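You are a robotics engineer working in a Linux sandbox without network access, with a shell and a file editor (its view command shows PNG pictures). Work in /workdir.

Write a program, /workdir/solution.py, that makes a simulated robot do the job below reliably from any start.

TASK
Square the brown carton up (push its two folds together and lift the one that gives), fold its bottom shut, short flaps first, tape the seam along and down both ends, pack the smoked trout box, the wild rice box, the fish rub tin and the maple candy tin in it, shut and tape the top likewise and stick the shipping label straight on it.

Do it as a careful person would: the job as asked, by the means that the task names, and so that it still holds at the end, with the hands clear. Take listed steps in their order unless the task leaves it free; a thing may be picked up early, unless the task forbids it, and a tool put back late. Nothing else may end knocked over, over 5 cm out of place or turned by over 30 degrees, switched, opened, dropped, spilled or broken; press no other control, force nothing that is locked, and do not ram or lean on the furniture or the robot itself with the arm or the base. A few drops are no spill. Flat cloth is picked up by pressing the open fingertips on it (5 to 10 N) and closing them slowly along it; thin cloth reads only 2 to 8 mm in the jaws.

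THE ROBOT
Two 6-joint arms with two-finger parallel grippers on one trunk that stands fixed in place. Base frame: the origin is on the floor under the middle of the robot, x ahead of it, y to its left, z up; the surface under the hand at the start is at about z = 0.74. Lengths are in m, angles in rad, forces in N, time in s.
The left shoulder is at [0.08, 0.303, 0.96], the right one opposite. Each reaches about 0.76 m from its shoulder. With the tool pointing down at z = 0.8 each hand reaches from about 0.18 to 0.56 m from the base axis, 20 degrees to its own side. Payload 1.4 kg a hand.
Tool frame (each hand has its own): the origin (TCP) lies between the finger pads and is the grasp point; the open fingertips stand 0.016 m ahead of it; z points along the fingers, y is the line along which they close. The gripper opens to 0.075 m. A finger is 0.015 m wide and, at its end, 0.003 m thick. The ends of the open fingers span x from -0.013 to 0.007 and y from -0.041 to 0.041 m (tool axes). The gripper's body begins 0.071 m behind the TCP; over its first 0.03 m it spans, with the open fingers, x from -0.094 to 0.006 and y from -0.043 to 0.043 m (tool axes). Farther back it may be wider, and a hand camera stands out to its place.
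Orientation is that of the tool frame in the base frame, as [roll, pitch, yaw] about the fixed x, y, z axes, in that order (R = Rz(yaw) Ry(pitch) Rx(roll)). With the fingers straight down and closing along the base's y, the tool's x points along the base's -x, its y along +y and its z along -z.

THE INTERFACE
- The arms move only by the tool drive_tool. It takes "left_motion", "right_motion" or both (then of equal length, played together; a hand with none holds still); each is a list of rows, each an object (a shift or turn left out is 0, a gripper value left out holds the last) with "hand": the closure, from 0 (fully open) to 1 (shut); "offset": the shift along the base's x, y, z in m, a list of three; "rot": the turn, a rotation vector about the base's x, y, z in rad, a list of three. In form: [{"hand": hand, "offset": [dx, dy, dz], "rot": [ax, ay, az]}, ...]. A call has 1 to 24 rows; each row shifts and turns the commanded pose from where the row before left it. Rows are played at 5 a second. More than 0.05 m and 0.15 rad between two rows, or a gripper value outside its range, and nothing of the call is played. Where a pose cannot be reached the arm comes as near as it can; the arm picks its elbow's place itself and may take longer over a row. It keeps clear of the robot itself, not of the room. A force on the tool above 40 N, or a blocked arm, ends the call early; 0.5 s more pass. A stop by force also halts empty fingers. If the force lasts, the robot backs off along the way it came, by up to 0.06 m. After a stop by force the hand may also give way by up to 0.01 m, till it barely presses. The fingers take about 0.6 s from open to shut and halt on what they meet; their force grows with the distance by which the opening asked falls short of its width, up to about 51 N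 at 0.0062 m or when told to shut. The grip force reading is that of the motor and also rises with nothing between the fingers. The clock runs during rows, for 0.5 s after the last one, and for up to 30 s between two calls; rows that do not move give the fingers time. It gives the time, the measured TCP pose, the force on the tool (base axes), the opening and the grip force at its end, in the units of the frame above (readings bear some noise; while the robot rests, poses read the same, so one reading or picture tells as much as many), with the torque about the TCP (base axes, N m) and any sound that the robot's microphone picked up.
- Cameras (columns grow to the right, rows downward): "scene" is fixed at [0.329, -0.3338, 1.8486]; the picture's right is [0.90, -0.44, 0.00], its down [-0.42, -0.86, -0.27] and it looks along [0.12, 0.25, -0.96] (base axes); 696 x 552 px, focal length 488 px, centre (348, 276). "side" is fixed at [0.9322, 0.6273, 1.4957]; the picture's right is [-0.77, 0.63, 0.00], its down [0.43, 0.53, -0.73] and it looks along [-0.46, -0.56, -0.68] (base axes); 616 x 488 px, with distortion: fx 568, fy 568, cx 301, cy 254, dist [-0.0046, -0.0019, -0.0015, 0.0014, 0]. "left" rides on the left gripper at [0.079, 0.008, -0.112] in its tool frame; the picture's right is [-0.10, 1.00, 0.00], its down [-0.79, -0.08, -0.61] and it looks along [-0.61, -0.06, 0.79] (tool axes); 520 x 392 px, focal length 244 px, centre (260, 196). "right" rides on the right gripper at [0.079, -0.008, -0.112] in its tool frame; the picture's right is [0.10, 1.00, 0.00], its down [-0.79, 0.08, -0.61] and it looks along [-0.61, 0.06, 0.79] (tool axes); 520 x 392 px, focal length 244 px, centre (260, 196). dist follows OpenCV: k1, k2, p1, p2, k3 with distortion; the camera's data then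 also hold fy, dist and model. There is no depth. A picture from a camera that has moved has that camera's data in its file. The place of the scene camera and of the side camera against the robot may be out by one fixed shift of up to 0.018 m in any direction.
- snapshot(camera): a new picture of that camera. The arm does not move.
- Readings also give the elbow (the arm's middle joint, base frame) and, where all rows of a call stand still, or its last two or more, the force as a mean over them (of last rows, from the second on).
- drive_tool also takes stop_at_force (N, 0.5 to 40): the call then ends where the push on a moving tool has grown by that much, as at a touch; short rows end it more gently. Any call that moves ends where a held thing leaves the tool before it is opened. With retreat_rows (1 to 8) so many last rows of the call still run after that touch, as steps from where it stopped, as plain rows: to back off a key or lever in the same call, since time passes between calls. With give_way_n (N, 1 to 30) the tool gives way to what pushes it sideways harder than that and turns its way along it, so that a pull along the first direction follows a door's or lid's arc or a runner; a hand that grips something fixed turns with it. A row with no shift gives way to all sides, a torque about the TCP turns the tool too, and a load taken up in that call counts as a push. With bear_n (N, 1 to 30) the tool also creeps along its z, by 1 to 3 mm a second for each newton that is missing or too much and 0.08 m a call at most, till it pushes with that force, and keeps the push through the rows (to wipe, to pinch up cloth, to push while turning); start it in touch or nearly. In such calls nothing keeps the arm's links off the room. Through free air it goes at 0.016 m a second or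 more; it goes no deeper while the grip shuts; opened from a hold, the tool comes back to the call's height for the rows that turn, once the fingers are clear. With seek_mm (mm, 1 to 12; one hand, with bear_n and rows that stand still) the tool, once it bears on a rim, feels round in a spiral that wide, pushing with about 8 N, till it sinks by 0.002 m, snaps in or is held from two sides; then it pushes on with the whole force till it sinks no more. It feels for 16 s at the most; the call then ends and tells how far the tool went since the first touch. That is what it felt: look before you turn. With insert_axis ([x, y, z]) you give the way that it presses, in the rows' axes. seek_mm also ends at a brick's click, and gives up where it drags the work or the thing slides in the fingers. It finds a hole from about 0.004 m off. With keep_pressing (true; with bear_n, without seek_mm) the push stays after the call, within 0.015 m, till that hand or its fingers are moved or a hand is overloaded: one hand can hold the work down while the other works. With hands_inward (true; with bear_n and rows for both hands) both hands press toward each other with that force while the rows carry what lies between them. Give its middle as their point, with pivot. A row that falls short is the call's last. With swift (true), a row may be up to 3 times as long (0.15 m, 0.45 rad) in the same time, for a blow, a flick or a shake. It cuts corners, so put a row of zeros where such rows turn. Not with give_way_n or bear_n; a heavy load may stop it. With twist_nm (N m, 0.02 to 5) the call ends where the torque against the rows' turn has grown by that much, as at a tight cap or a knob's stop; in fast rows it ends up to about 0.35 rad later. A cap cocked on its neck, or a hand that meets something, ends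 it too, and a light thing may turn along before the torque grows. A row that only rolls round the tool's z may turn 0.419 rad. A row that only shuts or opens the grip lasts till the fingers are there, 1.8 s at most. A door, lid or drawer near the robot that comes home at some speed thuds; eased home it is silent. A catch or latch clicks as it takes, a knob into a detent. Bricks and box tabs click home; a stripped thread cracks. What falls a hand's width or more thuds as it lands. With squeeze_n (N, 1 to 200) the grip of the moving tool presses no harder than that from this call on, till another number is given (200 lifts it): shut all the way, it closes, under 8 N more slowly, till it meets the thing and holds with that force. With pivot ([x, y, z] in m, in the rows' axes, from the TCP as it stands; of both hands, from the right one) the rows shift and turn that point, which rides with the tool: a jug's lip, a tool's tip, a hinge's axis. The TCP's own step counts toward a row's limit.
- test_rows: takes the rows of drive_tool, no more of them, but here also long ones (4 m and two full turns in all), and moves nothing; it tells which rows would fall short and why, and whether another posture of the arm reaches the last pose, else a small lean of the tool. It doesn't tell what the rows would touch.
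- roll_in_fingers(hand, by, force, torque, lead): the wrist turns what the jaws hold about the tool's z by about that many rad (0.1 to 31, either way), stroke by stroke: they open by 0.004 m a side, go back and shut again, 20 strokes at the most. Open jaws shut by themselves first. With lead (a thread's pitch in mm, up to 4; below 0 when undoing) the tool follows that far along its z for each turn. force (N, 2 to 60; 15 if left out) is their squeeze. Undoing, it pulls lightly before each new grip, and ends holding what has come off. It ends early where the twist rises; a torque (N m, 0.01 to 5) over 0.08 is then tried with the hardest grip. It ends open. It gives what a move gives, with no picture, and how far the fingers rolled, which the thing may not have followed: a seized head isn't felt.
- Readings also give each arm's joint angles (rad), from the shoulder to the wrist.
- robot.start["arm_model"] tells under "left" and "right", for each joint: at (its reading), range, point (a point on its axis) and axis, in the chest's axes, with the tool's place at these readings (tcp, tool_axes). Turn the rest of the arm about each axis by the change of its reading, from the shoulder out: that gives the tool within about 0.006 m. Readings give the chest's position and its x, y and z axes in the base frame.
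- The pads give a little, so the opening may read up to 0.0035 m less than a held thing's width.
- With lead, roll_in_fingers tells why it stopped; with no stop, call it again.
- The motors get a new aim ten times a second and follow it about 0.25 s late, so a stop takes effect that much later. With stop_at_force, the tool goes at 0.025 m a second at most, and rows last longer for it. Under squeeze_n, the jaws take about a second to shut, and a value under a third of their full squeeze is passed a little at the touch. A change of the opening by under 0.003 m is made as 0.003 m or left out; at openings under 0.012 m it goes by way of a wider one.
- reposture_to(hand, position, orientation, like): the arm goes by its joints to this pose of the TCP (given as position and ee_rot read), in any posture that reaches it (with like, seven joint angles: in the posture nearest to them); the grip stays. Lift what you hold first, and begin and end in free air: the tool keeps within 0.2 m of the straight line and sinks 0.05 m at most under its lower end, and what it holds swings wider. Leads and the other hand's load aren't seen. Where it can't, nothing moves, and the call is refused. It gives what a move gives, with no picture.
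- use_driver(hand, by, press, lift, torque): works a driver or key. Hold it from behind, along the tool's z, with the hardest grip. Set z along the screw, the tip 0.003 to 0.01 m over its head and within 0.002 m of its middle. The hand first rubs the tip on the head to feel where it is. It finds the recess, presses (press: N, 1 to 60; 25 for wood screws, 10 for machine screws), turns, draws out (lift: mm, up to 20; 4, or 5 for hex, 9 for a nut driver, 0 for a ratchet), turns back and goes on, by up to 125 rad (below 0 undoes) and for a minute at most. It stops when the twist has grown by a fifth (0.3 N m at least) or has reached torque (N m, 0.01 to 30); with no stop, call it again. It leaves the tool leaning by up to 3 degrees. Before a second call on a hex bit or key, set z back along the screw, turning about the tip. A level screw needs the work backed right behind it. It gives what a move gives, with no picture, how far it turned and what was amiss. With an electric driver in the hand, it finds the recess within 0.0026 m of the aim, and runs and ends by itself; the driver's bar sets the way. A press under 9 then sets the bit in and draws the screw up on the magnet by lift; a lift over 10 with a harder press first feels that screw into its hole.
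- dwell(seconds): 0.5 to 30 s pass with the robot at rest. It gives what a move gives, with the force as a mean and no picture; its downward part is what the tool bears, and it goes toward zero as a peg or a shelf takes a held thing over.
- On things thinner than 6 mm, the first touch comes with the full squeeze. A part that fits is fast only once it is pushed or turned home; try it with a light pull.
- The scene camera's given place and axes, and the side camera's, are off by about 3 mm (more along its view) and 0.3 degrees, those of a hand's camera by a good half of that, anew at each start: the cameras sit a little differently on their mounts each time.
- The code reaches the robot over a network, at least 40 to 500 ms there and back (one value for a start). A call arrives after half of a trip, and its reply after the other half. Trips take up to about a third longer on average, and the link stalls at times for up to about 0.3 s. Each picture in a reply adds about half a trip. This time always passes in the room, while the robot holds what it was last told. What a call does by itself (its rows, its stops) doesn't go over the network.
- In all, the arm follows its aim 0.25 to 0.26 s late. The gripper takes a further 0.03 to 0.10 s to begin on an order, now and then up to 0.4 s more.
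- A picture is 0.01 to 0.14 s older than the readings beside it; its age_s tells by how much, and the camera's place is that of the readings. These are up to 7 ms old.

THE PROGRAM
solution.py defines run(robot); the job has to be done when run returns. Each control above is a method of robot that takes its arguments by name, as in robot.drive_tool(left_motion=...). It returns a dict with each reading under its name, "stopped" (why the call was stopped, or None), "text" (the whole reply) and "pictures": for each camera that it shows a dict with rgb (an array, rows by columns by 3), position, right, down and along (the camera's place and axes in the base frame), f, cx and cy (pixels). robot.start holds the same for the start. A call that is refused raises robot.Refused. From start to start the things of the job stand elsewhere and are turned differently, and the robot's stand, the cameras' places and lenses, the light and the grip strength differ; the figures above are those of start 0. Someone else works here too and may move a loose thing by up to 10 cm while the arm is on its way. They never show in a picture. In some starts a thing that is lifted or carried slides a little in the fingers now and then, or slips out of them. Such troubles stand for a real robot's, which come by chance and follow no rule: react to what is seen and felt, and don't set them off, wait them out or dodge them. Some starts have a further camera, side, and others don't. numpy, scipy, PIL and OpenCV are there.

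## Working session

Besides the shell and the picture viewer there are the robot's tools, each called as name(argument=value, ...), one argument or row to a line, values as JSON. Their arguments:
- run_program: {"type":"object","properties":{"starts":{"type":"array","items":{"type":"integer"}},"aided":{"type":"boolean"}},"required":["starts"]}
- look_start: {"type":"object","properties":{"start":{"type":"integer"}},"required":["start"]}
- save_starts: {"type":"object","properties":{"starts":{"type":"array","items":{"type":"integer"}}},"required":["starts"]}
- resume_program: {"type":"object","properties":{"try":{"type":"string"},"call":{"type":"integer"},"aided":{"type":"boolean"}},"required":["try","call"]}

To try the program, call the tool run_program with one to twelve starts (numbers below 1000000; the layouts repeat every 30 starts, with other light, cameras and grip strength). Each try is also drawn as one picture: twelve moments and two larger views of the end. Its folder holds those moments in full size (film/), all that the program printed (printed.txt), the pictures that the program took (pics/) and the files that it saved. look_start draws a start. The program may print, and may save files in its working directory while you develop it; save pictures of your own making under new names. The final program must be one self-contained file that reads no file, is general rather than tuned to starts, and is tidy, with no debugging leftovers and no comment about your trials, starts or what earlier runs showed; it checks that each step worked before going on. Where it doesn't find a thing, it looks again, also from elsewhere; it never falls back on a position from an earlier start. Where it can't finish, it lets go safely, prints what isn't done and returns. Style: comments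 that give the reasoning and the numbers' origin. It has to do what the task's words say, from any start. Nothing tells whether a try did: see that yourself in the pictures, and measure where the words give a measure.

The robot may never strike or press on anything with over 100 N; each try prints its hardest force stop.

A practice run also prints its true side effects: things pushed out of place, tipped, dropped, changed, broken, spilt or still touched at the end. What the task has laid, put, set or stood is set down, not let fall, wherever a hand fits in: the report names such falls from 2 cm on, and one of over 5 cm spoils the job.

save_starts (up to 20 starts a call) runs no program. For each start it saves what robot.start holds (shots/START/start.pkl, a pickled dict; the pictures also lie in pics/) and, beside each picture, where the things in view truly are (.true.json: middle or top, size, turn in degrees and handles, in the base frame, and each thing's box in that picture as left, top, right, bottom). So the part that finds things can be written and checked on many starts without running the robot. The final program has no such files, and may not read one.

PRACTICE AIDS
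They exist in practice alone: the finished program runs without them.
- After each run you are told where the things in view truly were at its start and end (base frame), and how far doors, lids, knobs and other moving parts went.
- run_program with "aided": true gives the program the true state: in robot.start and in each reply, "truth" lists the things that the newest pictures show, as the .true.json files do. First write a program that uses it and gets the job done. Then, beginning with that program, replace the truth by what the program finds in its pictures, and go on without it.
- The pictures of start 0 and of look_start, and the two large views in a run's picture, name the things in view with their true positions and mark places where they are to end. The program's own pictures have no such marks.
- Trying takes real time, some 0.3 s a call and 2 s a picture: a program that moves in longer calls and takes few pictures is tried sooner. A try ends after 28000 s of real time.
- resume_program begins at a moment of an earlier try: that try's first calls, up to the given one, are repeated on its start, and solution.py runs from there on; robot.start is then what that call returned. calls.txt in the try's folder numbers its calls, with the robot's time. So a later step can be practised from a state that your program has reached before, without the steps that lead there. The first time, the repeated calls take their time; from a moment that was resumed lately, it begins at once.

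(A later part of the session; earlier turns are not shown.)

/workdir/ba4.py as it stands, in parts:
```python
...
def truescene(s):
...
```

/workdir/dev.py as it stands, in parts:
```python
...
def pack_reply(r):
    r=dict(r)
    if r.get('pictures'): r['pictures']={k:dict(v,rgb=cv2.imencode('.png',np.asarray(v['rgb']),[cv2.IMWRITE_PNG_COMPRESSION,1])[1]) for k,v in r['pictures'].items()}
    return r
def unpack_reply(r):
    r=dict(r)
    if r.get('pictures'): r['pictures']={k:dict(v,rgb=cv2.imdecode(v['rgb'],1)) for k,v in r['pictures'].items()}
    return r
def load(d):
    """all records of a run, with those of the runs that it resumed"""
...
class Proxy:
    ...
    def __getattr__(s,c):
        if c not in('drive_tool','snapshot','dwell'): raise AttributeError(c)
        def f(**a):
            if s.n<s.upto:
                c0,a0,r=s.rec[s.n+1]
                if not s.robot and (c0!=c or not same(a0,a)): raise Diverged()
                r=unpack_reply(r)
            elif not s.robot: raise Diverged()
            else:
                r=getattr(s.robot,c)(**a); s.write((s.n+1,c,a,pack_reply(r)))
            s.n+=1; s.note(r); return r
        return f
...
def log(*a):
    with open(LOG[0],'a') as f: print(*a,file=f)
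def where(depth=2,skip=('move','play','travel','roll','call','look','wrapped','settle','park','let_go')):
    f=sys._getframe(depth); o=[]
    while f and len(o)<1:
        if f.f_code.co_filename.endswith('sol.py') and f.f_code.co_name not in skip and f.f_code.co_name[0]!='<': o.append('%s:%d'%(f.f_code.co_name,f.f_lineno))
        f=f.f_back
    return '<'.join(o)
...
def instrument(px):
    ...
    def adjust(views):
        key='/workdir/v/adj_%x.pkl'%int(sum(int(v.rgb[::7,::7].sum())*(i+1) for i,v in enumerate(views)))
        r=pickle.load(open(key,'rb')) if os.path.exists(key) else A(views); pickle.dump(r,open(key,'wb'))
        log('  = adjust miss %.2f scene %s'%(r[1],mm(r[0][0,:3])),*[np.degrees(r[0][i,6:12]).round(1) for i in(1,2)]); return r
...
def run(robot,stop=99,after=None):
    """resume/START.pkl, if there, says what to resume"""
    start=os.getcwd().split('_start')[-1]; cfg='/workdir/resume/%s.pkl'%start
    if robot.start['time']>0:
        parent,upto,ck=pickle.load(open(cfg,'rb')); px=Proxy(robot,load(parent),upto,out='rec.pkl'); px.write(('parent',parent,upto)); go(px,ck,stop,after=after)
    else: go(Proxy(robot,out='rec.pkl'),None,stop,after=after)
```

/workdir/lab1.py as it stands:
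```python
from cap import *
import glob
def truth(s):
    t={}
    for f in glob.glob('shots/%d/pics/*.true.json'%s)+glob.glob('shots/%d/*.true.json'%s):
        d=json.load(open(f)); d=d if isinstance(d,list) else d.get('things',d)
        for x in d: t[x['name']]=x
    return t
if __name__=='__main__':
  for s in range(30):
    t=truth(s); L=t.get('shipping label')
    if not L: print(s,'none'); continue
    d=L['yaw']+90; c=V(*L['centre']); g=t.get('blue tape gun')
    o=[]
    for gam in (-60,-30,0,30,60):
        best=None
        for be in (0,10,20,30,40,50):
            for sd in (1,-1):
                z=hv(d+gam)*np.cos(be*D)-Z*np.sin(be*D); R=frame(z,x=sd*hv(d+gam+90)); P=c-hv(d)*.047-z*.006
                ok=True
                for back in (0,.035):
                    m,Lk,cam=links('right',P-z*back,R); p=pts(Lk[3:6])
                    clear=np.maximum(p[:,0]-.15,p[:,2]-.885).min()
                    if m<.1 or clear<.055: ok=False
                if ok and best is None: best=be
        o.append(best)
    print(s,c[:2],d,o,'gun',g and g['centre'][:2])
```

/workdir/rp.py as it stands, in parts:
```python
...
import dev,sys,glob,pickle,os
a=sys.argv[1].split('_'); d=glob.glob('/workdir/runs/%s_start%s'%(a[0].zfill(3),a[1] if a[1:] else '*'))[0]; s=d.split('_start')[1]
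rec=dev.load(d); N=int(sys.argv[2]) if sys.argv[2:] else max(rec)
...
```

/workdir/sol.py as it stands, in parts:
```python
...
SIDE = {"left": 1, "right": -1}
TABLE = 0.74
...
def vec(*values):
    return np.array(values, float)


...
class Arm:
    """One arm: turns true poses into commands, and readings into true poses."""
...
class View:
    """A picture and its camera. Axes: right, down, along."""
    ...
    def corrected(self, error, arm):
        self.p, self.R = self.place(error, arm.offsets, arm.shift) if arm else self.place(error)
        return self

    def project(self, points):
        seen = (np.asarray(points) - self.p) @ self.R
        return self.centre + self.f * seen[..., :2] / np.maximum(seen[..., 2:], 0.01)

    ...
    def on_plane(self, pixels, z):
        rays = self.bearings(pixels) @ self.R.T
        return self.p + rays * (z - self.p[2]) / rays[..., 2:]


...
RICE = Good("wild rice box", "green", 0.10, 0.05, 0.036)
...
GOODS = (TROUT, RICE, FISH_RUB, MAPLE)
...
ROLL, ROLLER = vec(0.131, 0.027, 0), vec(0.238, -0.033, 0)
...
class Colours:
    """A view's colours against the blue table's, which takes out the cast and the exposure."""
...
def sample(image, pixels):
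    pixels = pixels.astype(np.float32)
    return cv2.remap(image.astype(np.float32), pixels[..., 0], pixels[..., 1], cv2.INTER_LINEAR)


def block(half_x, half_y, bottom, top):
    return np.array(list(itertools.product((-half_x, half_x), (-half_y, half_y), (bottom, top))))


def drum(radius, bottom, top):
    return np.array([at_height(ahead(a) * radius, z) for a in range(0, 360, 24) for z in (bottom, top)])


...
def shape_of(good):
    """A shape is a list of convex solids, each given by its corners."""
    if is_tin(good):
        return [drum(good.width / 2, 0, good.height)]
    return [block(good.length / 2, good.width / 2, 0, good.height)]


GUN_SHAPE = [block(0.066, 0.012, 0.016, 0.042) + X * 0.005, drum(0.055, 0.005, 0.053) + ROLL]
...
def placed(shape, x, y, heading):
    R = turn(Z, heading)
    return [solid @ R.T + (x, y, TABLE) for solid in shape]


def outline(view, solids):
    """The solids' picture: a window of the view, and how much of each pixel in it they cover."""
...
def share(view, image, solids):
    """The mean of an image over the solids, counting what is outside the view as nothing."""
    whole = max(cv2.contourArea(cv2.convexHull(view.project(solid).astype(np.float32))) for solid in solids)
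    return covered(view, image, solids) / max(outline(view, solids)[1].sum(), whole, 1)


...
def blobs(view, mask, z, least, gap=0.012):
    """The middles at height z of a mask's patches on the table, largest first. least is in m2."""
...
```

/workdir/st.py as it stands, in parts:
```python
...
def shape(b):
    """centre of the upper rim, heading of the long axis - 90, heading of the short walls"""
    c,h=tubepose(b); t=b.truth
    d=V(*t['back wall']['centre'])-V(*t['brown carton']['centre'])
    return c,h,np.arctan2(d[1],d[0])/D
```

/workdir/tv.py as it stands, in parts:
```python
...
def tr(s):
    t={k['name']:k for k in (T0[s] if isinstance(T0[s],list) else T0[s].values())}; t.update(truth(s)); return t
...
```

```bash
cd /workdir && cat > /tmp/a.py <<'E'
import dev,numpy as np
np.set_printoptions(precision=4,suppress=True,linewidth=200)
for s,ns in ((2,(123,125)),(0,(121,132,163,165)),(21,(105,116,118)),(14,(212,214))):
    rec=dev.load('/workdir/runs/081_start%d'%s)
    for n in ns:
        c,a,r=rec[n]
        print(s,n,np.array(r['left_position']),r['left_contact_force'],r['left_wrist_torque'],'R',np.array(r['right_position']),r['right_contact_force'])
        if r['stopped']: print(np.array([x['offset'] for x in a['left_motion']]).T*1e3, r['left_joint angles'])
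print(r['text'][:1500])
E
./py /tmp/a.py; sed -n 5,33p st.py
```

```text
2 123 [0.4175 0.2219 0.7722] [-0.1, 0.6, 1.8] [0.05, 0.03, -0.01] R [ 0.4274 -0.2083  0.7808] [-1.6, 0.4, -1.2]
2 125 [0.416  0.2132 0.7566] [2.3, -0.7, -0.8] [-0.06, 0.04, -0.01] R [ 0.4263 -0.2079  0.7615] [0.1, 0.4, 0.8]
[[-1.5084 -1.5472 -1.5837  1.5741  0.9686 -1.1387 -1.306  -1.4696]
 [ 0.9947  0.9986  1.0025 -4.2107 -6.7882 -8.1763 -8.0428 -7.9004]
 [-8.7151 -8.6712 -8.6282  0.1551  1.2085  3.2893  3.4586  3.6234]] [-0.024, 0.674, 0.0, 2.021, 0.204, 1.03, 0.271]
0 121 [0.5074 0.2006 0.7569] [6.4, 4.3, 1.4] [-0.03, 0.06, -0.11] R [ 0.4394 -0.1836  0.7544] [-5.5, -6.7, 3.4]
0 132 [0.4346 0.2071 0.7531] [2.1, 6.8, 3.0] [0.11, 0.02, -0.02] R [ 0.4277 -0.1922  0.7577] [-2.9, -8.8, 6.1]
0 163 [0.4406 0.2202 0.7724] [-0.6, 0.3, 1.6] [0.04, 0.03, -0.03] R [ 0.4407 -0.202   0.7725] [-2.0, 0.0, 1.7]
0 165 [0.4383 0.2198 0.7538] [-0.8, 0.7, 1.6] [-0.01, -0.05, -0.01] R [ 0.4406 -0.2019  0.7543] [-0.2, -0.1, 0.6]
[[ -1.1235  -1.1697  -0.1686  -0.7938]
 [  0.7197   0.7225 -13.9708 -16.5424]
 [-11.5526 -11.5159   2.4281   3.4489]] [0.016, 0.733, 0.0, 1.847, 0.367, 1.18, 0.276]
21 105 [0.4666 0.2492 0.7541] [-4.9, 4.0, 2.8] [-0.03, 0.06, -0.08] R [ 0.5277 -0.0172  0.7592] [-2.7, -5.9, 0.7]
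21 116 [0.3157 0.1815 0.7702] [-0.6, 0.1, -3.4] [-0.03, -0.05, 0.04] R [ 0.5965 -0.1352  0.776 ] [6.6, 0.8, 0.1]
21 118 [0.317  0.1791 0.7552] [0.5, -0.2, 1.7] [0.01, 0.06, -0.06] R [ 0.5876 -0.1226  0.7583] [-0.6, -0.1, 0.0]
[[ -8.7722  -1.9946  24.0524  18.3297]
 [  2.8941   0.9855 -12.2861 -13.9948]
 [-17.8733 -11.2914   9.0638   9.4551]] [0.271, 0.304, 0.0, 2.683, -0.274, 1.527, 1.18]
14 212 [0.4158 0.2308 0.7754] [0.8, 0.3, 1.5] [0.03, 0.04, 0.04] R [ 0.4183 -0.211   0.7817] [0.6, -0.6, 0.7]
14 214 [0.4129 0.224  0.7563] [-0.9, 1.8, 0.8] [0.02, -0.03, -0.01] R [ 0.4149 -0.2094  0.7631] [0.6, -0.1, 0.2]
[[-1.3914 -1.4265 -1.4592  2.0413  1.3677 -1.6308 -1.7859 -1.936 ]
 [ 0.9631  0.9666  0.9701 -4.8502 -6.9212 -8.058  -7.9121 -7.7575]
 [-8.6708 -8.6281 -8.5864  1.4319  2.1908  3.227   3.3976  3.5639]] [-0.049, 0.651, 0.0, 2.058, 0.178, 1.033, 0.215]
time: 398.2
left_position: [0.4129, 0.224, 0.7563]
left_ee_rot: [-2.568, 0.14, -2.906]
left_contact_force: [-0.9, 1.8, 0.8]
left_wrist_torque: [0.02, -0.03, -0.01]
left_grip_width: 0.0
left_grasp_force: 39.4
left_joint angles: [-0.049, 0.651, 0.0, 2.058, 0.178, 1.033, 0.215]
left_elbow: [0.24, 0.309, 1.1698]
right_position: [0.4149, -0.2094, 0.7631]
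right_ee_rot: [2.684, 0.118, 2.901]
right_contact_force: [0.6, -0.1, 0.2]
right_wrist_torque: [-0.06, 0.05, -0.02]
right_grip_width: 0.0199
right_grasp_force: 0.1
right_joint angles: [0.037, 0.623, 0.0, 2.016, 0.257, 1.164, 0.3]
right_elbow: [0.2339, -0.2939, 1.1738]
left joints allow a turn about the tool's z of: [2.269, -1.92]
right joints allow a turn about the tool's z of: [1.745, -2.443]
chest position: [-0.0003, 0.0003, 0.9599]
chest axes: [[1.0, 0.0, 0.0], [0.0, 1.0, 0.0], [0.0, 0.0, 1.0]]
stops so far: 1, the hardest at 40 N
stopped in row 7 (left hand): the force on the tool passed its limit at 40 N (the readings are from after the stop); the commanded pose is now the measured one
def park(b):
    b.move(left=[(V(.30,.36,.97),down(10,10),None,O)],right=[(V(.30,-.36,.97),down(-10,10),None,O)],step=.045,turn=.14)
def look(b):
    b.snap('scene'); b.snap('side')
def cpose(b):
    c=b.truth['brown carton']; return V(*c['centre'][:2],TZ),c['yaw']+90
def square(b,o,h):
    H=rot(Z,h*D); a=H@Y
    RL=H@down(10,8,-32); RR=H@down(-10,8,25); fl=-Z*2
    for w in (.015,.010,.020):
        g=1-w/.075; tip=V(.002,w/2+.003,.016); z0=(w+.006)*np.sin(25*D)
        def L(d,z,F): return (tipat(o+a*(.113+d)+Z*z,RL,TIP),RL,1,F)
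        def Rr(phi,r,F,dz=0): return (tipat(o-a*(.11+r*np.cos(phi*D))+Z*(z0+r*np.sin(phi*D)+dz),RR,tip),RR,g,F)
        b.move(left=[L(.012,.06,O),L(.012,.02,O)],right=[Rr(0,.173,O,.06),Rr(0,.173,O,.02)]); b.settle('left','right')
        b.move(left=[L(.012,0,fl),L(0,0,fl),L(0,0,fl-a*6)],right=[Rr(0,.173,fl),Rr(0,.161,fl),Rr(0,.161,a*6+fl)],step=.008); b.show('push')
        for phi,r,N in ((6,.161,8),(7,.161,13),(7,.161,20),(15,.161,9),(35,.161,7)):
            b.move(left=[L(0,0,fl-a*N)],right=[Rr(phi,r,a*N+Z*(.6+.06*N))],step=.01); b.show(phi); b.carton()
        if b.truth['left wall']['now']>15: break
        b.move(left=[L(0,0,fl-a*3),L(0,0,fl),L(.012,.02,O)],right=[Rr(0,.161,a*3),Rr(0,.161,O),Rr(0,.173,O,.02)],step=.015)
        o,h=cpose(b)
    else: raise Exception('not opened')
    for phi,r,N in ((60,.155,5),(80,.15,3.5),(100,.148,3)):
        b.move(left=[L(0,0,fl-a*N)],right=[Rr(phi,r,a*N+Z*.5)],step=.012); b.show(phi); b.carton()
    b.move(right=[Rr(106,.150,a*3-Z*3)],step=.01)
    b.move(left=[L(.012,0,O),L(.06,.06,O),L(.14,.18,O)]); b.show(); b.carton()
    for phi in (120,133):
        b.move(right=[Rr(phi,.155,a*2.5-Z*4)],step=.012); b.show(phi); b.carton()
    b.move(right=[Rr(phi,.155,a*2.5-Z*4)],hold=3)
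    b.move(right=[Rr(120,.158,a*1.5-Z*2),Rr(105,.16,a*1-Z),Rr(90,.16,O),Rr(75,.162,O),Rr(60,.2,O),Rr(60,.24,O)],step=.015); b.show(); b.carton()
```

```bash
cd /workdir && cat > /tmp/a.py <<'E'
import dev,numpy as np
for s,n in ((8,111),(19,83)):
    c,a,r=dev.load('/workdir/runs/081_start%d'%s)[n]
    print(s,n,[r[h+k] for h in('left','right') for k in('_position','_joint angles','_elbow')]); print(r['text'].splitlines()[-2:])
E
./py /tmp/a.py; ./lg 81_8 100 | grep -v spot_good;  ./lg 81_19 78 | grep -v spot_good; ./lg 81_0 59 100 | cut -c1-150
```

```text
8 111 [[0.4377, 0.0802, 0.8776], [0.365, 0.714, 0.0, 1.311, 0.962, 1.166, 0.126], [0.2401, 0.2312, 1.1599], [0.2364, -0.2923, 0.8964], [-0.426, -0.466, 0.0, 2.581, 0.77, 1.157, 0.326], [-0.03, -0.259, 1.196]]
['chest position: [-0.0, 0.0001, 0.9599]', 'chest axes: [[1.0, 0.0, 0.0], [0.0, 1.0, 0.0], [0.0, 0.0, 1.0]]']
19 83 [[0.2532, 0.2407, 0.7917], [-0.14, -0.021, 0.0, 2.84, -0.014, 1.141, 0.419], [0.074, 0.3021, 1.2241], [0.3831, -0.1618, 0.7763], [0.19, 0.572, 0.0, 2.025, 0.342, 1.148, 0.159], [0.22, -0.2689, 1.182]]
['chest position: [-0.0, 0.0001, 0.96]', 'chest axes: [[1.0, 0.0, 0.0], [0.0, 1.0, 0.0], [0.0, 0.0, 1.0]]']
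102 set_down:1123 L[-1,0,-2 r1 w51.5] 
103 set_down:1124 L[-2,0,-4 r1 w51.5] 
104 set_down:1124 L[-2,0,-4 r1 w74.5] 
105 set_down:1125 L[-1,0,-9 r1 w74.5] 
106 look_at_goods:1145 L[1,3,-3 r1 w74.5] | 355,341,754 y151 t0 | 443,421,758 y-180 t0 | 324,457,759 y-175 t0 | 543,335,759 y142 t0 
== 2 square the carton up (call 107, 198 s)
108 = spot_flat 339,-106 h-28.9 T 342,-105 h-29
110 slide_flat:1223 L[-4,0,-3 r1] R[2,-2,1 r1] c 342,-105,746 h-29.4 t0 w2 
111 slide_flat:1224 L[0,0,0 r0] R[0,0,0 r0] 
== 111 FAILED an arm stopped (out of reach) @square_up:1313 place_flat:1240 slide_flat:1224
78 set_down:1125 L[-3,-3,-6 r1 w74.6] 
79 look_at_goods:1145 L[0,1,-1 r0 w74.6] | 236,407,754 y-85 t0 | 359,424,758 y171 t0 | 482,430,759 y-86 t0 | 502,335,759 y-58 t0 
== 2 square the carton up (call 80, 197 s)
81 = spot_flat 318,40 h17.1 T 320,41 h16
82 slide_flat:1223 L[-2,-1,0 r0] R[0,2,-1 r1] c 321,41,746 h16.3 t0 w2 
83 slide_flat:1224 L[0,0,0 r0] R[0,0,0 r0] 
== 83 FAILED an arm stopped (out of reach) @square_up:1313 place_flat:1240 slide_flat:1224
59 set_down:1124 R[-1,-3,5 r1 w21.7] 
60 set_down:1124 R[1,-3,0 r1 w54.8] G 272,-245,769 y-85 t0 
61 set_down:1125 R[-1,-3,-3 r1 w54.8] 
62 move_gun:1132 R[0,-1,-2 r0 w54.8] 
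63 = spot_gun None T 272,-245,769 y-85 t0
64 find:841 R[0,2,-2 r1 w74.8] 
65 = spot_gun 272,-251 h-84.8 right T 272,-245,769 y-85 t0
== 1 make room (call 65, 157 s)
66 look_at_goods:1145 L[1,0,-1 r1 w75.1] | 320,256,754 y103 t0 | 380,427,758 y137 t0 | 491,428,759 y173 t0 | 535,306,759 y-6 t0 
67 = spot_good 321,258 h103.9 smoke T 320,256,754 y103 t0
67 = spot_good None wild T 380,427,758 y137 t0
68 find:841 L[0,3,1 r0 w75.1] 
69 = spot_good 381,430 h136.5 left wild T 380,427,758 y137 t0
69 = spot_good 493,433 h-2.2 fish T 491,428,759 y173 t0
69 = spot_good 535,307 h11.2 maple T 535,306,759 y-6 t0
70 take_good:1156 L[-1,0,1 r0 w75.1] c 471,10,746 h-10.2 t0 w2 | 320,256,754 y103 t0 | 380,427,758 y137 t0 | 491,428,759 y173 t0 | 535,306,759 y-6 t0 
71 = still_there True 
72 take_good:1159 L[-2,1,0 r0 w75.1] | 320,256,754 y103 t0 | 380,427,758 y137 t0 | 491,428,759 y173 t0 | 535,306,759 y-6 t0 
73 take_good:1161 L[-3,-1,-1 r0 w51.6] | 322,256,754 y103 t0 | 380,427,758 y137 t0 | 491,428,759 y173 t0 | 535,306,759 y-6 t0 
74 take_good:1165 L[-2,-1,-1 r0 w51.6] c 471,10,746 h-10.2 t0 w2 | 319,256,871 y104 t0 | 380,427,758 y137 t0 | 491,428,759 y173 t0 | 535,306,759 y-6 t
75 set_down:1121 L[1,1,1 r1 w51.6] c 471,10,746 h-10.2 t0 w2 G 272,-245,769 y-85 t0 
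76 set_down:1123 L[1,2,1 r1 w51.6] 
77 set_down:1124 L[1,2,-2 r1 w51.6] 
78 set_down:1124 L[0,1,-3 r1 w74.5] 
79 set_down:1125 L[2,0,-5 r1 w74.5] G 272,-245,769 y-85 t0 
80 look_at_goods:1145 L[1,0,-2 r0 w74.5] | 455,537,754 y-1 t0 | 380,427,758 y137 t0 | 491,428,759 y173 t0 | 535,306,759 y-6 t0 
81 = spot_good 457,541 h178.9 smoke T 455,537,754 y-1 t0
81 = spot_good None wild T 380,427,758 y137 t0
82 find:841 L[1,2,0 r0 w74.5] 
83 = spot_good 381,430 h136.9 left wild T 380,427,758 y137 t0
83 = spot_good 492,433 h2.2 fish T 491,428,759 y173 t0
83 = spot_good 535,307 h11.2 maple T 535,306,759 y-6 t0
84 take_good:1156 L[-27,-1,-51 r9 w74.5] c 471,10,746 h-10.2 t0 w2 | 455,537,754 y-1 t0 | 380,427,758 y137 t0 | 491,428,759 y173 t0 | 532,304,759 y-6 
87 = still_there False 
88 take_good:1169 L[5,0,27 r4 w74.5] 
89 look_at_goods:1145 L[15,36,64 r12 w74.5] | 455,537,754 y-1 t0 | 380,427,758 y137 t0 | 491,428,759 y173 t0 | 456,257,759 y-4 t0 
90 = spot_good 457,541 h179.2 smoke T 455,537,754 y-1 t0
90 = spot_good None wild T 380,427,758 y137 t0
91 find:841 L[27,11,77 r11 w74.5] 
92 = spot_good None left wild T 380,427,758 y137 t0
93 find:841 L[27,11,77 r10 w74.5] 
94 = spot_good None left wild T 380,427,758 y137 t0
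95 find:841 L[26,4,71 r11 w74.5] 
96 = spot_good 383,429 h137.2 left wild T 380,427,758 y137 t0
96 = spot_good 493,433 h3.0 fish T 491,428,759 y173 t0
96 = spot_good 456,260 h-5.6 maple T 456,257,759 y-4 t0
97 take_good:1156 L[51,-6,69 r11 w74.5] c 471,10,746 h-10.2 t0 w2 | 455,537,754 y-1 t0 | 380,427,758 y137 t0 | 491,428,759 y173 t0 | 456,257,759 y-4 t
100 = still_there True 
```

```bash
cd /workdir && ls runs/081_start19/pics | tail -4; python3 - <<'E'
import cv2,glob,numpy as np
ims=[cv2.imread(sorted(glob.glob('/workdir/runs/081_start%d/pics/*scene.png'%s))[-1])[100:500,60:640] for s in (8,19)]
cv2.imwrite('/workdir/v/m.png',np.hstack(ims))
E
```

```text
107_scene.json
107_scene.png
108_side.json
108_side.png
```

View /workdir/v/m.png

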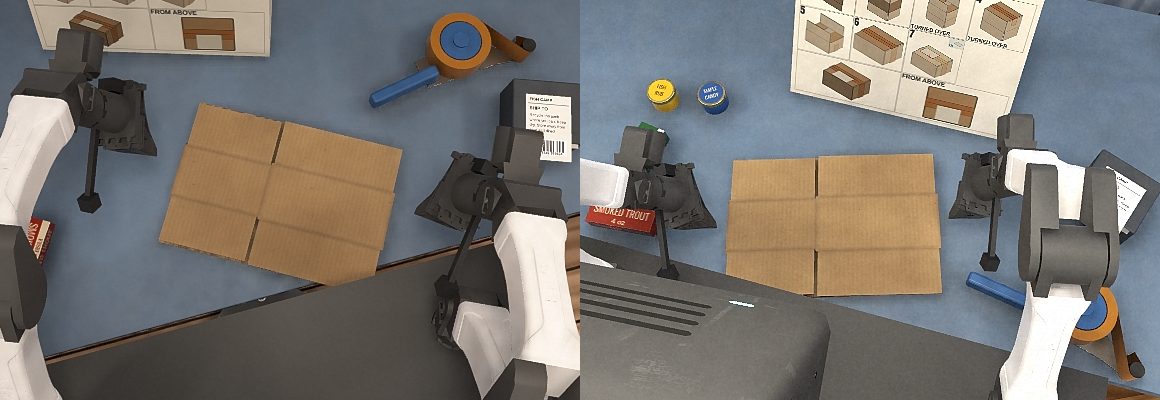

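```bash
cd /workdir && cat > /tmp/a.py <<'E'
import dev,numpy as np
np.set_printoptions(precision=3,suppress=True,linewidth=200)
rec=dev.load('/workdir/runs/081_start0')
for n in range(82,90):
    c,a,r=rec[n]
    if c!='drive_tool': continue
    t=[t for t in r['truth'] if 'maple' in t['name']]
    print(n,r['time'],len(a['left_motion']),np.array([x['offset'] for x in a['left_motion']]).sum(0),r['left_position'],r['left_contact_force'],r['left_joint angles'],t[0]['centre'] if t else '', [l for l in r['text'].splitlines() if not l.startswith(('left','right','chest','time'))])
rec=dev.load('/workdir/runs/081_start19'); print(rec[83][2]['text'][:600])
E
./py /tmp/a.py; grep -A3 "^84 " runs/081_start0/log.txt | cut -c1-100
```

```text
82 193.5 11 [ 0.14  -0.167 -0.006] [0.3048, 0.3943, 0.9953] [0.8, 1.3, 1.8] [-0.36, -0.113, 0.0, 1.859, 1.131, 1.59, 0.021] [0.535, 0.306, 0.759] []
84 198.3 16 [ 0.209 -0.092 -0.181] [0.5092, 0.3029, 0.8091] [6.3, -0.4, -1.5] [-0.003, 1.34, 0.0, 0.391, 1.56, 1.576, -0.01] [0.532, 0.304, 0.759] []
85 199.3 1 [0.007 0.003 0.023] [0.5201, 0.3046, 0.8327] [-3.5, 0.7, -1.0] [-0.003, 1.271, 0.0, 0.417, 1.531, 1.588, 0.002] [0.456, 0.257, 0.759] []
86 200.5 1 [-0.006 -0.003 -0.019] [0.5146, 0.3024, 0.8202] [-6.2, 1.2, 0.7] [-0.002, 1.302, 0.0, 0.414, 1.541, 1.578, -0.003] [0.456, 0.257, 0.759] []
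88 202.9 5 [0.022 0.001 0.168] [0.5364, 0.3036, 0.9778] [3.1, 0.0, 0.5] [-0.005, 0.937, 0.0, 0.442, 1.522, 1.578, -0.005] [0.456, 0.257, 0.759] []
89 207.3 18 [-0.36   0.289  0.078] [0.1792, 0.5968, 1.0616] [2.2, 3.7, 2.9] [-1.203, 0.25, 0.0, 1.196, 1.52, 1.576, 0.115] [0.456, 0.257, 0.759] []
time: 206.0
left_position: [0.2532, 0.2407, 0.7917]
left_ee_rot: [-2.62, 0.143, -2.62]
left_contact_force: [-0.2, 0.5, 2.5]
left_wrist_torque: [-0.01, -0.01, -0.02]
left_grip_width: 0.0
left_grasp_force: 41.3
left_joint angles: [-0.14, -0.021, 0.0, 2.84, -0.014, 1.141, 0.419]
left_elbow: [0.074, 0.3021, 1.2241]
left hand out of reach, approached as far as the arm can: row 5 (row 5: the arm would meet the robot's body; short by 0.014 m and 0.0 rad)
right_position: [0.3831, -0.1618, 0.7763]
right_ee_rot: [2.695, 0.134, -3.098]
right_contact_force: [0.4, -0.1, 0.8]
right_wrist_torque: [-0.03, 0.0
84 198s take_good:1156 L[-27,-1,-51 r9 w74.5] c 471,10,746 h-10.2 t0 w2 | 455,537,754 y-1 t0 | 380,4
85 199s take_good:1157* L[-15,1,-27 r5 w74.5] c 471,10,746 h-10.2 t0 w2 | 455,537,754 y-1 t0 | 380,4
86 200s take_good:1157* L[-21,-1,-40 r7 w74.5] 
87  = still_there False 
```

```bash
cd /workdir && cat > pic.py <<'E'
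# pic.py cols scale [x0 y0 x1 y1] RUN_S:call ... -> v/m.png (call: the picture at or after that call; negative: counted from the end; suffix s = scene only)
import dev,sys,glob,cv2,numpy as np
a=sys.argv[1:]; cols,sc=int(a[0]),float(a[1]); a=a[2:]; box=None
if ':' not in a[0]: box=list(map(int,a[:4])); a=a[4:]
ims=[]; recs={}
for x in a:
    r,ns=x.split(':'); run,s=r.split('_'); rec=recs.get(r) or recs.setdefault(r,dev.load(glob.glob('/workdir/runs/%s_start%s'%(run.zfill(3),s))[0]))
    for n in ns.split(','):
        ks=[k for k in sorted(rec) if rec[k][0]=='snapshot' and (not n.endswith('s') or 'scene' in rec[k][2]['pictures'])]; n=int(n.rstrip('s'))
        k=ks[n] if n<0 else next(k for k in ks if k>=n)
        im=list(dev.unpack_reply(rec[k][2])['pictures'].values())[0]['rgb'][...,::-1]
        if box: im=im[box[1]:box[3],box[0]:box[2]]
        im=cv2.resize(im,None,fx=sc,fy=sc,interpolation=cv2.INTER_CUBIC if sc>1 else cv2.INTER_AREA); cv2.putText(im,'%s:%d'%(r,k),(3,14),0,.5,(0,255,255),1); ims.append(im)
H=max(i.shape[0] for i in ims);W=max(i.shape[1] for i in ims)
o=np.zeros((H*((len(ims)+cols-1)//cols),W*cols,3),np.uint8)
for k,i in enumerate(ims): o[k//cols*H:k//cols*H+i.shape[0],k%cols*W:k%cols*W+i.shape[1]]=i
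cv2.imwrite('/workdir/v/m.png',o)
E
./py pic.py 2 .9 81_0:67,92; grep -h "adjust" runs/081*/log.txt; grep -c None runs/081*/log.txt; ./py - <<'E'
import pickle,glob,numpy as np
for f in glob.glob('/workdir/v/adj*'): t=pickle.load(open(f,'rb'))[0]; print((t[1:,12:]*1e3).round().ravel())
E
```

```text
  = adjust miss 0.28 scene 12,-7,0 [ 0.2  1.   0.3 -3.6 -0.6  0.4] [-0.1  0.7  0.4 -2.8  0.5 -2.3]
  = adjust miss 0.28 scene 12,6,11 [-0.4  0.2  0.3 -0.3  1.6 -2.6] [ 0.4  1.1  0.3 -0.5 -2.2 -0.1]
  = adjust miss 0.35 scene 3,-6,-2 [-0.8  0.6  0.4  0.9  3.6 -0.9] [ 0.1  0.2  0.2 -0.3  0.3 -1.3]
  = adjust miss 0.30 scene 0,10,10 [-0.3  0.3 -0.1 -1.7  0.6 -2.1] [ 0.3  0.8 -0.1 -0.4 -1.8  1.2]
  = adjust miss 0.27 scene 3,-8,0 [-0.3  0.4  0.2 -1.2  0.2 -2.4] [ 0.   0.8  0.7 -1.4  0.1  3.2]
  = adjust miss 0.28 scene 7,-10,-1 [ 0.4  0.5  0.3 -1.5 -1.5  2. ] [ 0.5  0.6  0.2 -1.7 -1.5  1.2]
runs/081_start0/log.txt:8
runs/081_start14/log.txt:0
runs/081_start19/log.txt:0
runs/081_start2/log.txt:0
runs/081_start21/log.txt:0
runs/081_start8/log.txt:0
[ 8. -6.  7.  2. -0.  4.]
[-2.  2.  6.  1. -2. 10.]
[-10.   4.  11.  -7.  -3.  10.]
[ 2. -0.  4.  3.  4. 10.]
[-2.  1.  7. -4.  1.  8.]
[-5.  4.  5.  1.  0.  6.]
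```

View /workdir/v/m.png

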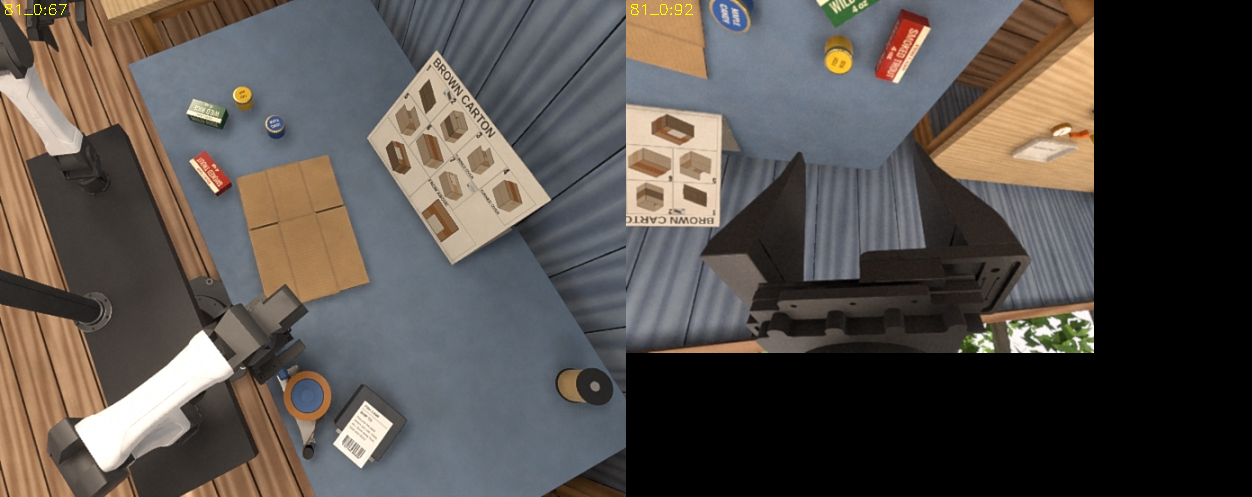

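```bash
cd /workdir && cat > dv.py <<'E'
# views out of records: R=Run('81_0'); R.view(call); R.truth(call)
import dev,glob,pickle,os,sol
from sol import *
from dev import mm,show
class Run:
    def __init__(s,r):
        run,st=r.split('_'); s.dir=glob.glob('/workdir/runs/%s_start%s'%(run.zfill(3),st))[0]; s.rec=dev.load(s.dir); s.name=r
        ks=[k for k in sorted(s.rec) if s.rec[k][0]=='snapshot']; s.shots=ks
        im=[list(dev.unpack_reply(s.rec[k][2])['pictures'].values())[0]['rgb'] for k in ks[:19]]
        s.table=pickle.load(open('/workdir/v/adj_%x.pkl'%int(sum(int(v[::7,::7].sum())*(i+1) for i,v in enumerate(im))),'rb'))[0]
    def arm(s,hand,k):
        while hand+'_position' not in s.rec[k][2]: k-=1
        a=Arm(hand,s.rec[k][2]); row=s.table[1+(hand=='right')]; a.offsets,a.shift=row[6:12],row[12:]; return a
    def camera(s,k): return s.rec[k][1]['camera']
    def view(s,k):
        k=next(n for n in s.shots if n>=k); cam=s.camera(k); arm=s.arm(cam,k) if cam in SIDE else None
        return View(dev.unpack_reply(s.rec[k][2])['pictures'][cam],arm).corrected(s.table[['scene','left','right'].index(cam),:6],arm)
    def truth(s,k): return {t['name'].replace('brown carton ',''):t for t in s.rec[k][2].get('truth',[])}
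E
cat > /tmp/a.py <<'E'
from dv import *
for r in ('81_0','81_2','81_8','81_14','81_19','81_21'):
  R=Run(r); k=R.shots[19]; v=R.view(k); T=R.truth(k); c=Colours(v); o=r
  for g in GOODS:
    t=T[g.name]; so=placed(shape_of(g),*t['centre'][:2],t['yaw']); own=getattr(c,g.colour); ev=np.where(own, 1, np.where(c.table | c.brown, -1, np.where(c.dark, 0, 0.6)))
    o+=' | %s own %.2f ev %.2f tab %.2f n%d'%(g.name[:4],share(v,own,so),share(v,ev,so),share(v,c.table,so),len(blobs(v,own,.77,.0003)))
  print(o)
R=Run('81_0'); v=R.view(67); c=Colours(v); t=R.truth(67)[RICE.name]; w,m=outline(v,placed(shape_of(RICE),*t['centre'][:2],t['yaw']))
logs=np.log(cv2.GaussianBlur(v.rgb.astype(np.float32),(0,0),.7)+8); print(np.percentile(c.warm[w][m>.9],[5,25,50,75,95]),np.percentile(c.light[w][m>.9],[5,25,50,75,95]), np.percentile(v.rgb[w][m>.9],[5,25,50,75],axis=0))
v=R.view(63); t=R.truth(63)['blue tape gun']; c=Colours(v); h,ro=placed(GUN_SHAPE,*t['handles'][0][:2],t['yaw']); print(share(v,c.blue,[h]),share(v,c.orange|c.blue,[ro]),share(v,c.table,[ro]))
cv2.imwrite('/workdir/v/m.png',cv2.resize(v.rgb[330:530,200:460,::-1],None,fx=2,fy=2))
E
./py /tmp/a.py; grep None runs/081_start0/log.txt
```

```text
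81_0 | smok own 0.58 ev 0.80 tab 0.00 n1 | wild own 0.13 ev 0.53 tab 0.07 n1 | fish own 0.56 ev 0.74 tab 0.02 n1 | mapl own 0.33 ev 0.58 tab 0.07 n3
81_2 | smok own 0.54 ev 0.75 tab 0.03 n1 | wild own 0.56 ev 0.70 tab 0.08 n1 | fish own 0.56 ev 0.70 tab 0.01 n1 | mapl own 0.45 ev 0.57 tab 0.10 n3
81_8 | smok own 0.62 ev 0.78 tab 0.01 n1 | wild own 0.47 ev 0.72 tab 0.04 n1 | fish own 0.61 ev 0.74 tab 0.02 n1 | mapl own 0.42 ev 0.64 tab 0.04 n3
81_14 | smok own 0.62 ev 0.80 tab 0.00 n1 | wild own 0.46 ev 0.76 tab 0.02 n1 | fish own 0.58 ev 0.74 tab 0.01 n1 | mapl own 0.33 ev 0.61 tab 0.05 n3
81_19 | smok own 0.59 ev 0.76 tab 0.03 n1 | wild own 0.51 ev 0.72 tab 0.05 n1 | fish own 0.57 ev 0.74 tab 0.03 n1 | mapl own 0.46 ev 0.62 tab 0.08 n3
81_21 | smok own 0.56 ev 0.76 tab 0.01 n1 | wild own 0.41 ev 0.65 tab 0.06 n1 | fish own 0.57 ev 0.69 tab 0.02 n1 | mapl own 0.27 ev 0.63 tab 0.03 n3
[0.01983547 0.25127316 0.31688452 0.35238647 0.40181885] [-1.00220579 -0.36672878  0.26236805  0.52147466  0.66192286] [[ 25.  41.  28.]
 [ 77.  83.  72.]
 [144. 148. 116.]
 [211. 207. 178.]]
0.23606022 0.1468296 0.0029844407
44  = spot_good None  wild  T 380,427,758 y137 t0
63  = spot_gun None  T 272,-245,769 y-85 t0
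67  = spot_good None  wild  T 380,427,758 y137 t0
81  = spot_good None  wild  T 380,427,758 y137 t0
90  = spot_good None  wild  T 380,427,758 y137 t0
92  = spot_good None left wild  T 380,427,758 y137 t0
94  = spot_good None left wild  T 380,427,758 y137 t0
111  = spot_good None  wild  T 380,427,758 y137 t0
```

View /workdir/v/m.png

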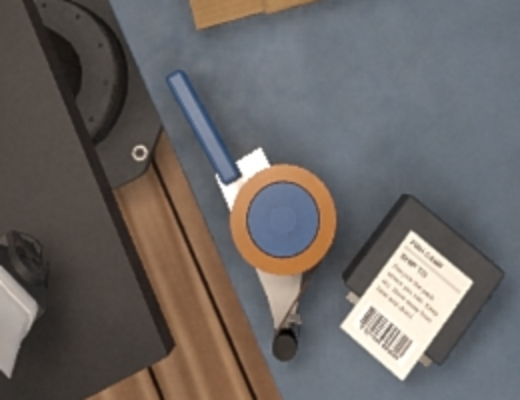

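```bash
cd /workdir && cat > hue.py <<'E'
from dv import *
import tv
from ba4 import truescene
def allviews():
    for s in range(30):
        v=View(pickle.load(open('shots/%d/start.pkl'%s,'rb'))['pictures']['scene'],None)
        try: v.corrected(truescene(s)[0],None)
        except Exception: continue
        yield 's%d'%s,v,tv.tr(s)
    for r in ('81_0','81_2','81_8','81_14','81_19','81_21'):
        R=Run(r)
        for k in R.shots[19:27]: yield '%s:%d%s'%(r,k,R.camera(k)[0]),R.view(k),R.truth(k)
if __name__=='__main__':
  out={}
  for n,v,T in allviews():
    logs=np.log(cv2.GaussianBlur(v.rgb.astype(np.float32),(0,0),.7)+8)
    x,y=np.meshgrid(np.linspace(.33,.75,40),np.linspace(-.62,.62,100)); t=sample(logs,v.project(np.stack([x,y,0*x+TABLE],-1))).reshape(-1,3); t=t[(t[:,2]-t[:,0]>.1)&(t[:,0]>math.log(50))]
    L=np.exp(logs-np.median(t,0)+vec(-.125,0,.125)); r,g,b=L.transpose(2,0,1)
    hue=np.degrees(np.arctan2(3**.5*(g-b),2*r-g-b)); ch=L.max(2)-L.min(2); sat=ch/L.max(2)
    def add(k,so,minus=None,top=.3):
        M=np.zeros(hue.shape,np.float32); w,m=outline(v,so); M[w]=m
        if minus: w,m=outline(v,minus); M[w]-=m
        M=M>.95
        if M.sum()<150: return
        th=np.quantile(sat[M],1-top); M&=sat>=th; out.setdefault(k,[]).append((np.median(hue[M]),np.median(ch[M]),np.median(sat[M]),n))
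    for g_ in GOODS:
        if g_.name in T: t=T[g_.name]; add(g_.colour,placed(shape_of(g_),*t['centre'][:2],t['yaw']))
    t=T.get('blue tape gun')
    if t:
        P=lambda so:placed([so],*t['handles'][0][:2],t['yaw'])
        add('ring',P(drum(.052,.053,.053)+ROLL),P(drum(.038,.053,.053)+ROLL),1); add('hub',P(drum(.028,.055,.055)+ROLL),None,1); add('handle',P(block(.055,.009,.042,.042)),None,1)
    t=T.get('brown carton')
    if t: add('card',placed([block(.04,.1,.01,.01)],*t['centre'][:2],t['yaw']+90),None,1)
  np.set_printoptions(precision=2,suppress=True)
  for k,a in out.items():
    A=np.array([x[:3] for x in a]); q=[0,3,15,50,85,97,100]; print(k,len(A),'hue',np.percentile(A[:,0],q).round(),'chroma',np.percentile(A[:,1],q),'sat',np.percentile(A[:,2],q),[a[i][3] for i in np.argsort(A[:,2])[:3]])
E
./py hue.py
```

```text
red 67 hue [ 3.  5.  5.  6.  6. 19. 26.] chroma [0.05 0.11 0.88 1.02 1.1  1.15 1.24] sat [0.06 0.13 0.66 0.74 0.78 0.79 0.85] ['s11', 's10', 's29']
green 71 hue [ 33.  96. 120. 123. 125. 132. 138.] chroma [0.06 0.15 0.24 0.33 0.36 0.37 0.39] sat [0.1  0.2  0.34 0.4  0.43 0.44 0.46] ['s26', 's3', 's0']
yellow 72 hue [25. 34. 44. 45. 46. 50. 50.] chroma [0.05 0.11 1.17 1.39 1.51 1.59 1.63] sat [0.1  0.12 0.73 0.77 0.78 0.8  0.82] ['s5', 's25', 's3']
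blue 70 hue [-142. -142. -141. -140. -139. -123.   37.] chroma [0.01 0.08 0.47 0.55 0.64 0.66 0.67] sat [0.04 0.1  0.46 0.54 0.59 0.63 0.63] ['81_14:60l', 's7', 's22']
ring 49 hue [14. 19. 29. 30. 31. 31. 48.] chroma [0.03 0.09 0.65 0.99 1.07 1.1  1.11] sat [0.01 0.12 0.5  0.67 0.7  0.73 0.73] ['s8', 's3', 's6']
hub 49 hue [-146. -146. -146. -145. -144.   33.   62.] chroma [0.02 0.07 0.55 0.62 0.65 0.67 0.67] sat [0.01 0.09 0.47 0.5  0.54 0.55 0.55] ['s8', 's6', 's3']
handle 50 hue [-169. -146. -145. -144. -143.   40.   64.] chroma [0.02 0.05 0.24 0.57 0.6  0.65 0.66] sat [0.01 0.04 0.17 0.47 0.49 0.53 0.54] ['s8', 's28', '81_0:67s']
card 58 hue [26. 32. 32. 33. 33. 34. 34.] chroma [0.03 0.46 0.58 0.6  0.63 0.66 0.66] sat [0.07 0.41 0.43 0.43 0.44 0.44 0.45] ['81_0:65r', '81_2:65l', 's11']
```

```bash
cd /workdir && cat > /tmp/a.py <<'E'
from dv import *
np.set_printoptions(precision=3,suppress=True)
for r,n,h in (('81_8',111,'right'),('81_19',83,'left')):
    R=Run(r); a=R.arm(h,n); p,Q=a.read_pose; print(p,p+Q@CAMERA,[l for l in R.rec[n][2]['text'].splitlines() if 'reach' in l])
# plate corners by two scene views
R=Run('81_0'); v=R.view(67)
for z in (.8,.85,.88,.9): print(z,v.on_plane(np.array([(131,137),(30,178),(283,515),(187,552)]),z)[:,:2].ravel())
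E
./py /tmp/a.py; grep -n "margin(\|leaned(\|inverse(" parts/*.py | cut -c1-170
```

```text
[ 0.236 -0.292  0.896] [ 0.126 -0.268  0.994] ["right hand out of reach, approached as far as the arm can: row 1 (row 1: the arm would meet the robot's body; short by 0.021 m and 0.017 rad)"]
[0.253 0.241 0.792] [0.135 0.243 0.884] ["left hand out of reach, approached as far as the arm can: row 5 (row 5: the arm would meet the robot's body; short by 0.014 m and 0.0 rad)"]
0.8 [ 0.151  0.479 -0.101  0.48   0.144 -0.452 -0.048 -0.43 ]
0.85 [ 0.16   0.44  -0.08   0.44   0.154 -0.446 -0.03  -0.426]
0.88 [ 0.166  0.417 -0.067  0.417  0.159 -0.443 -0.018 -0.423]
0.9 [ 0.169  0.401 -0.059  0.401  0.163 -0.441 -0.011 -0.422]
parts/10_geometry.py:110:def inverse(hand, p, R):
parts/10_geometry.py:129:def margin(hand, p, R):
parts/10_geometry.py:130:    return inverse(hand, p, R)[1]
parts/10_geometry.py:133:def leaned(hand, p, R, spare=0.12):
parts/10_geometry.py:137:        if margin(hand, p, turn(axis, lean) @ R) > spare:
parts/10_geometry.py:139:    return max((turn(axis, lean) @ R for lean in range(0, 62, 2)), key=lambda Q: margin(hand, p, Q))
parts/20_motion.py:32:        self.read_q = inverse(self.hand, *self.read_pose)[0]
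parts/20_motion.py:66:        q = inverse(self.hand, p - self.shift, R)[0]
parts/20_motion.py:78:        return Way(p, leaned(self.hand, p, R), grip, ZERO)
parts/20_motion.py:87:            end = inverse(self.hand, goal.p - self.shift, goal.R)[0]
parts/30_calibration.py:91:    homes = {hand: inverse(hand, vec(0.35, 0.3 * side, 0.9), DOWN)[0] for hand, side in SIDE.items()}
parts/50_room.py:122:            if min(margin("right", p + Z * lift, R) for p, R in holds for lift in (0, 0.1)) > 0.08:
parts/50_room.py:175:    if margin("left", p, R) < 0.04 or camera[2] < TABLE + 0.022 or camera[0] < PLATE_EDGE + 0.02:
parts/60_clear.py:20:            0.15, *(margin("right", *gun_hold(at, taping, pitch)) for at in (bench.gun, goal or bench.gun))))
parts/60_clear.py:143:        R = leaned(hand, tip_at(p, R), R, 0.2)
parts/88_label.py:17:        dip = max(range(40, 71, 5), key=lambda dip: min(0.1, margin("right", *label_tool(end, label.heading, dip)[:2])))
```

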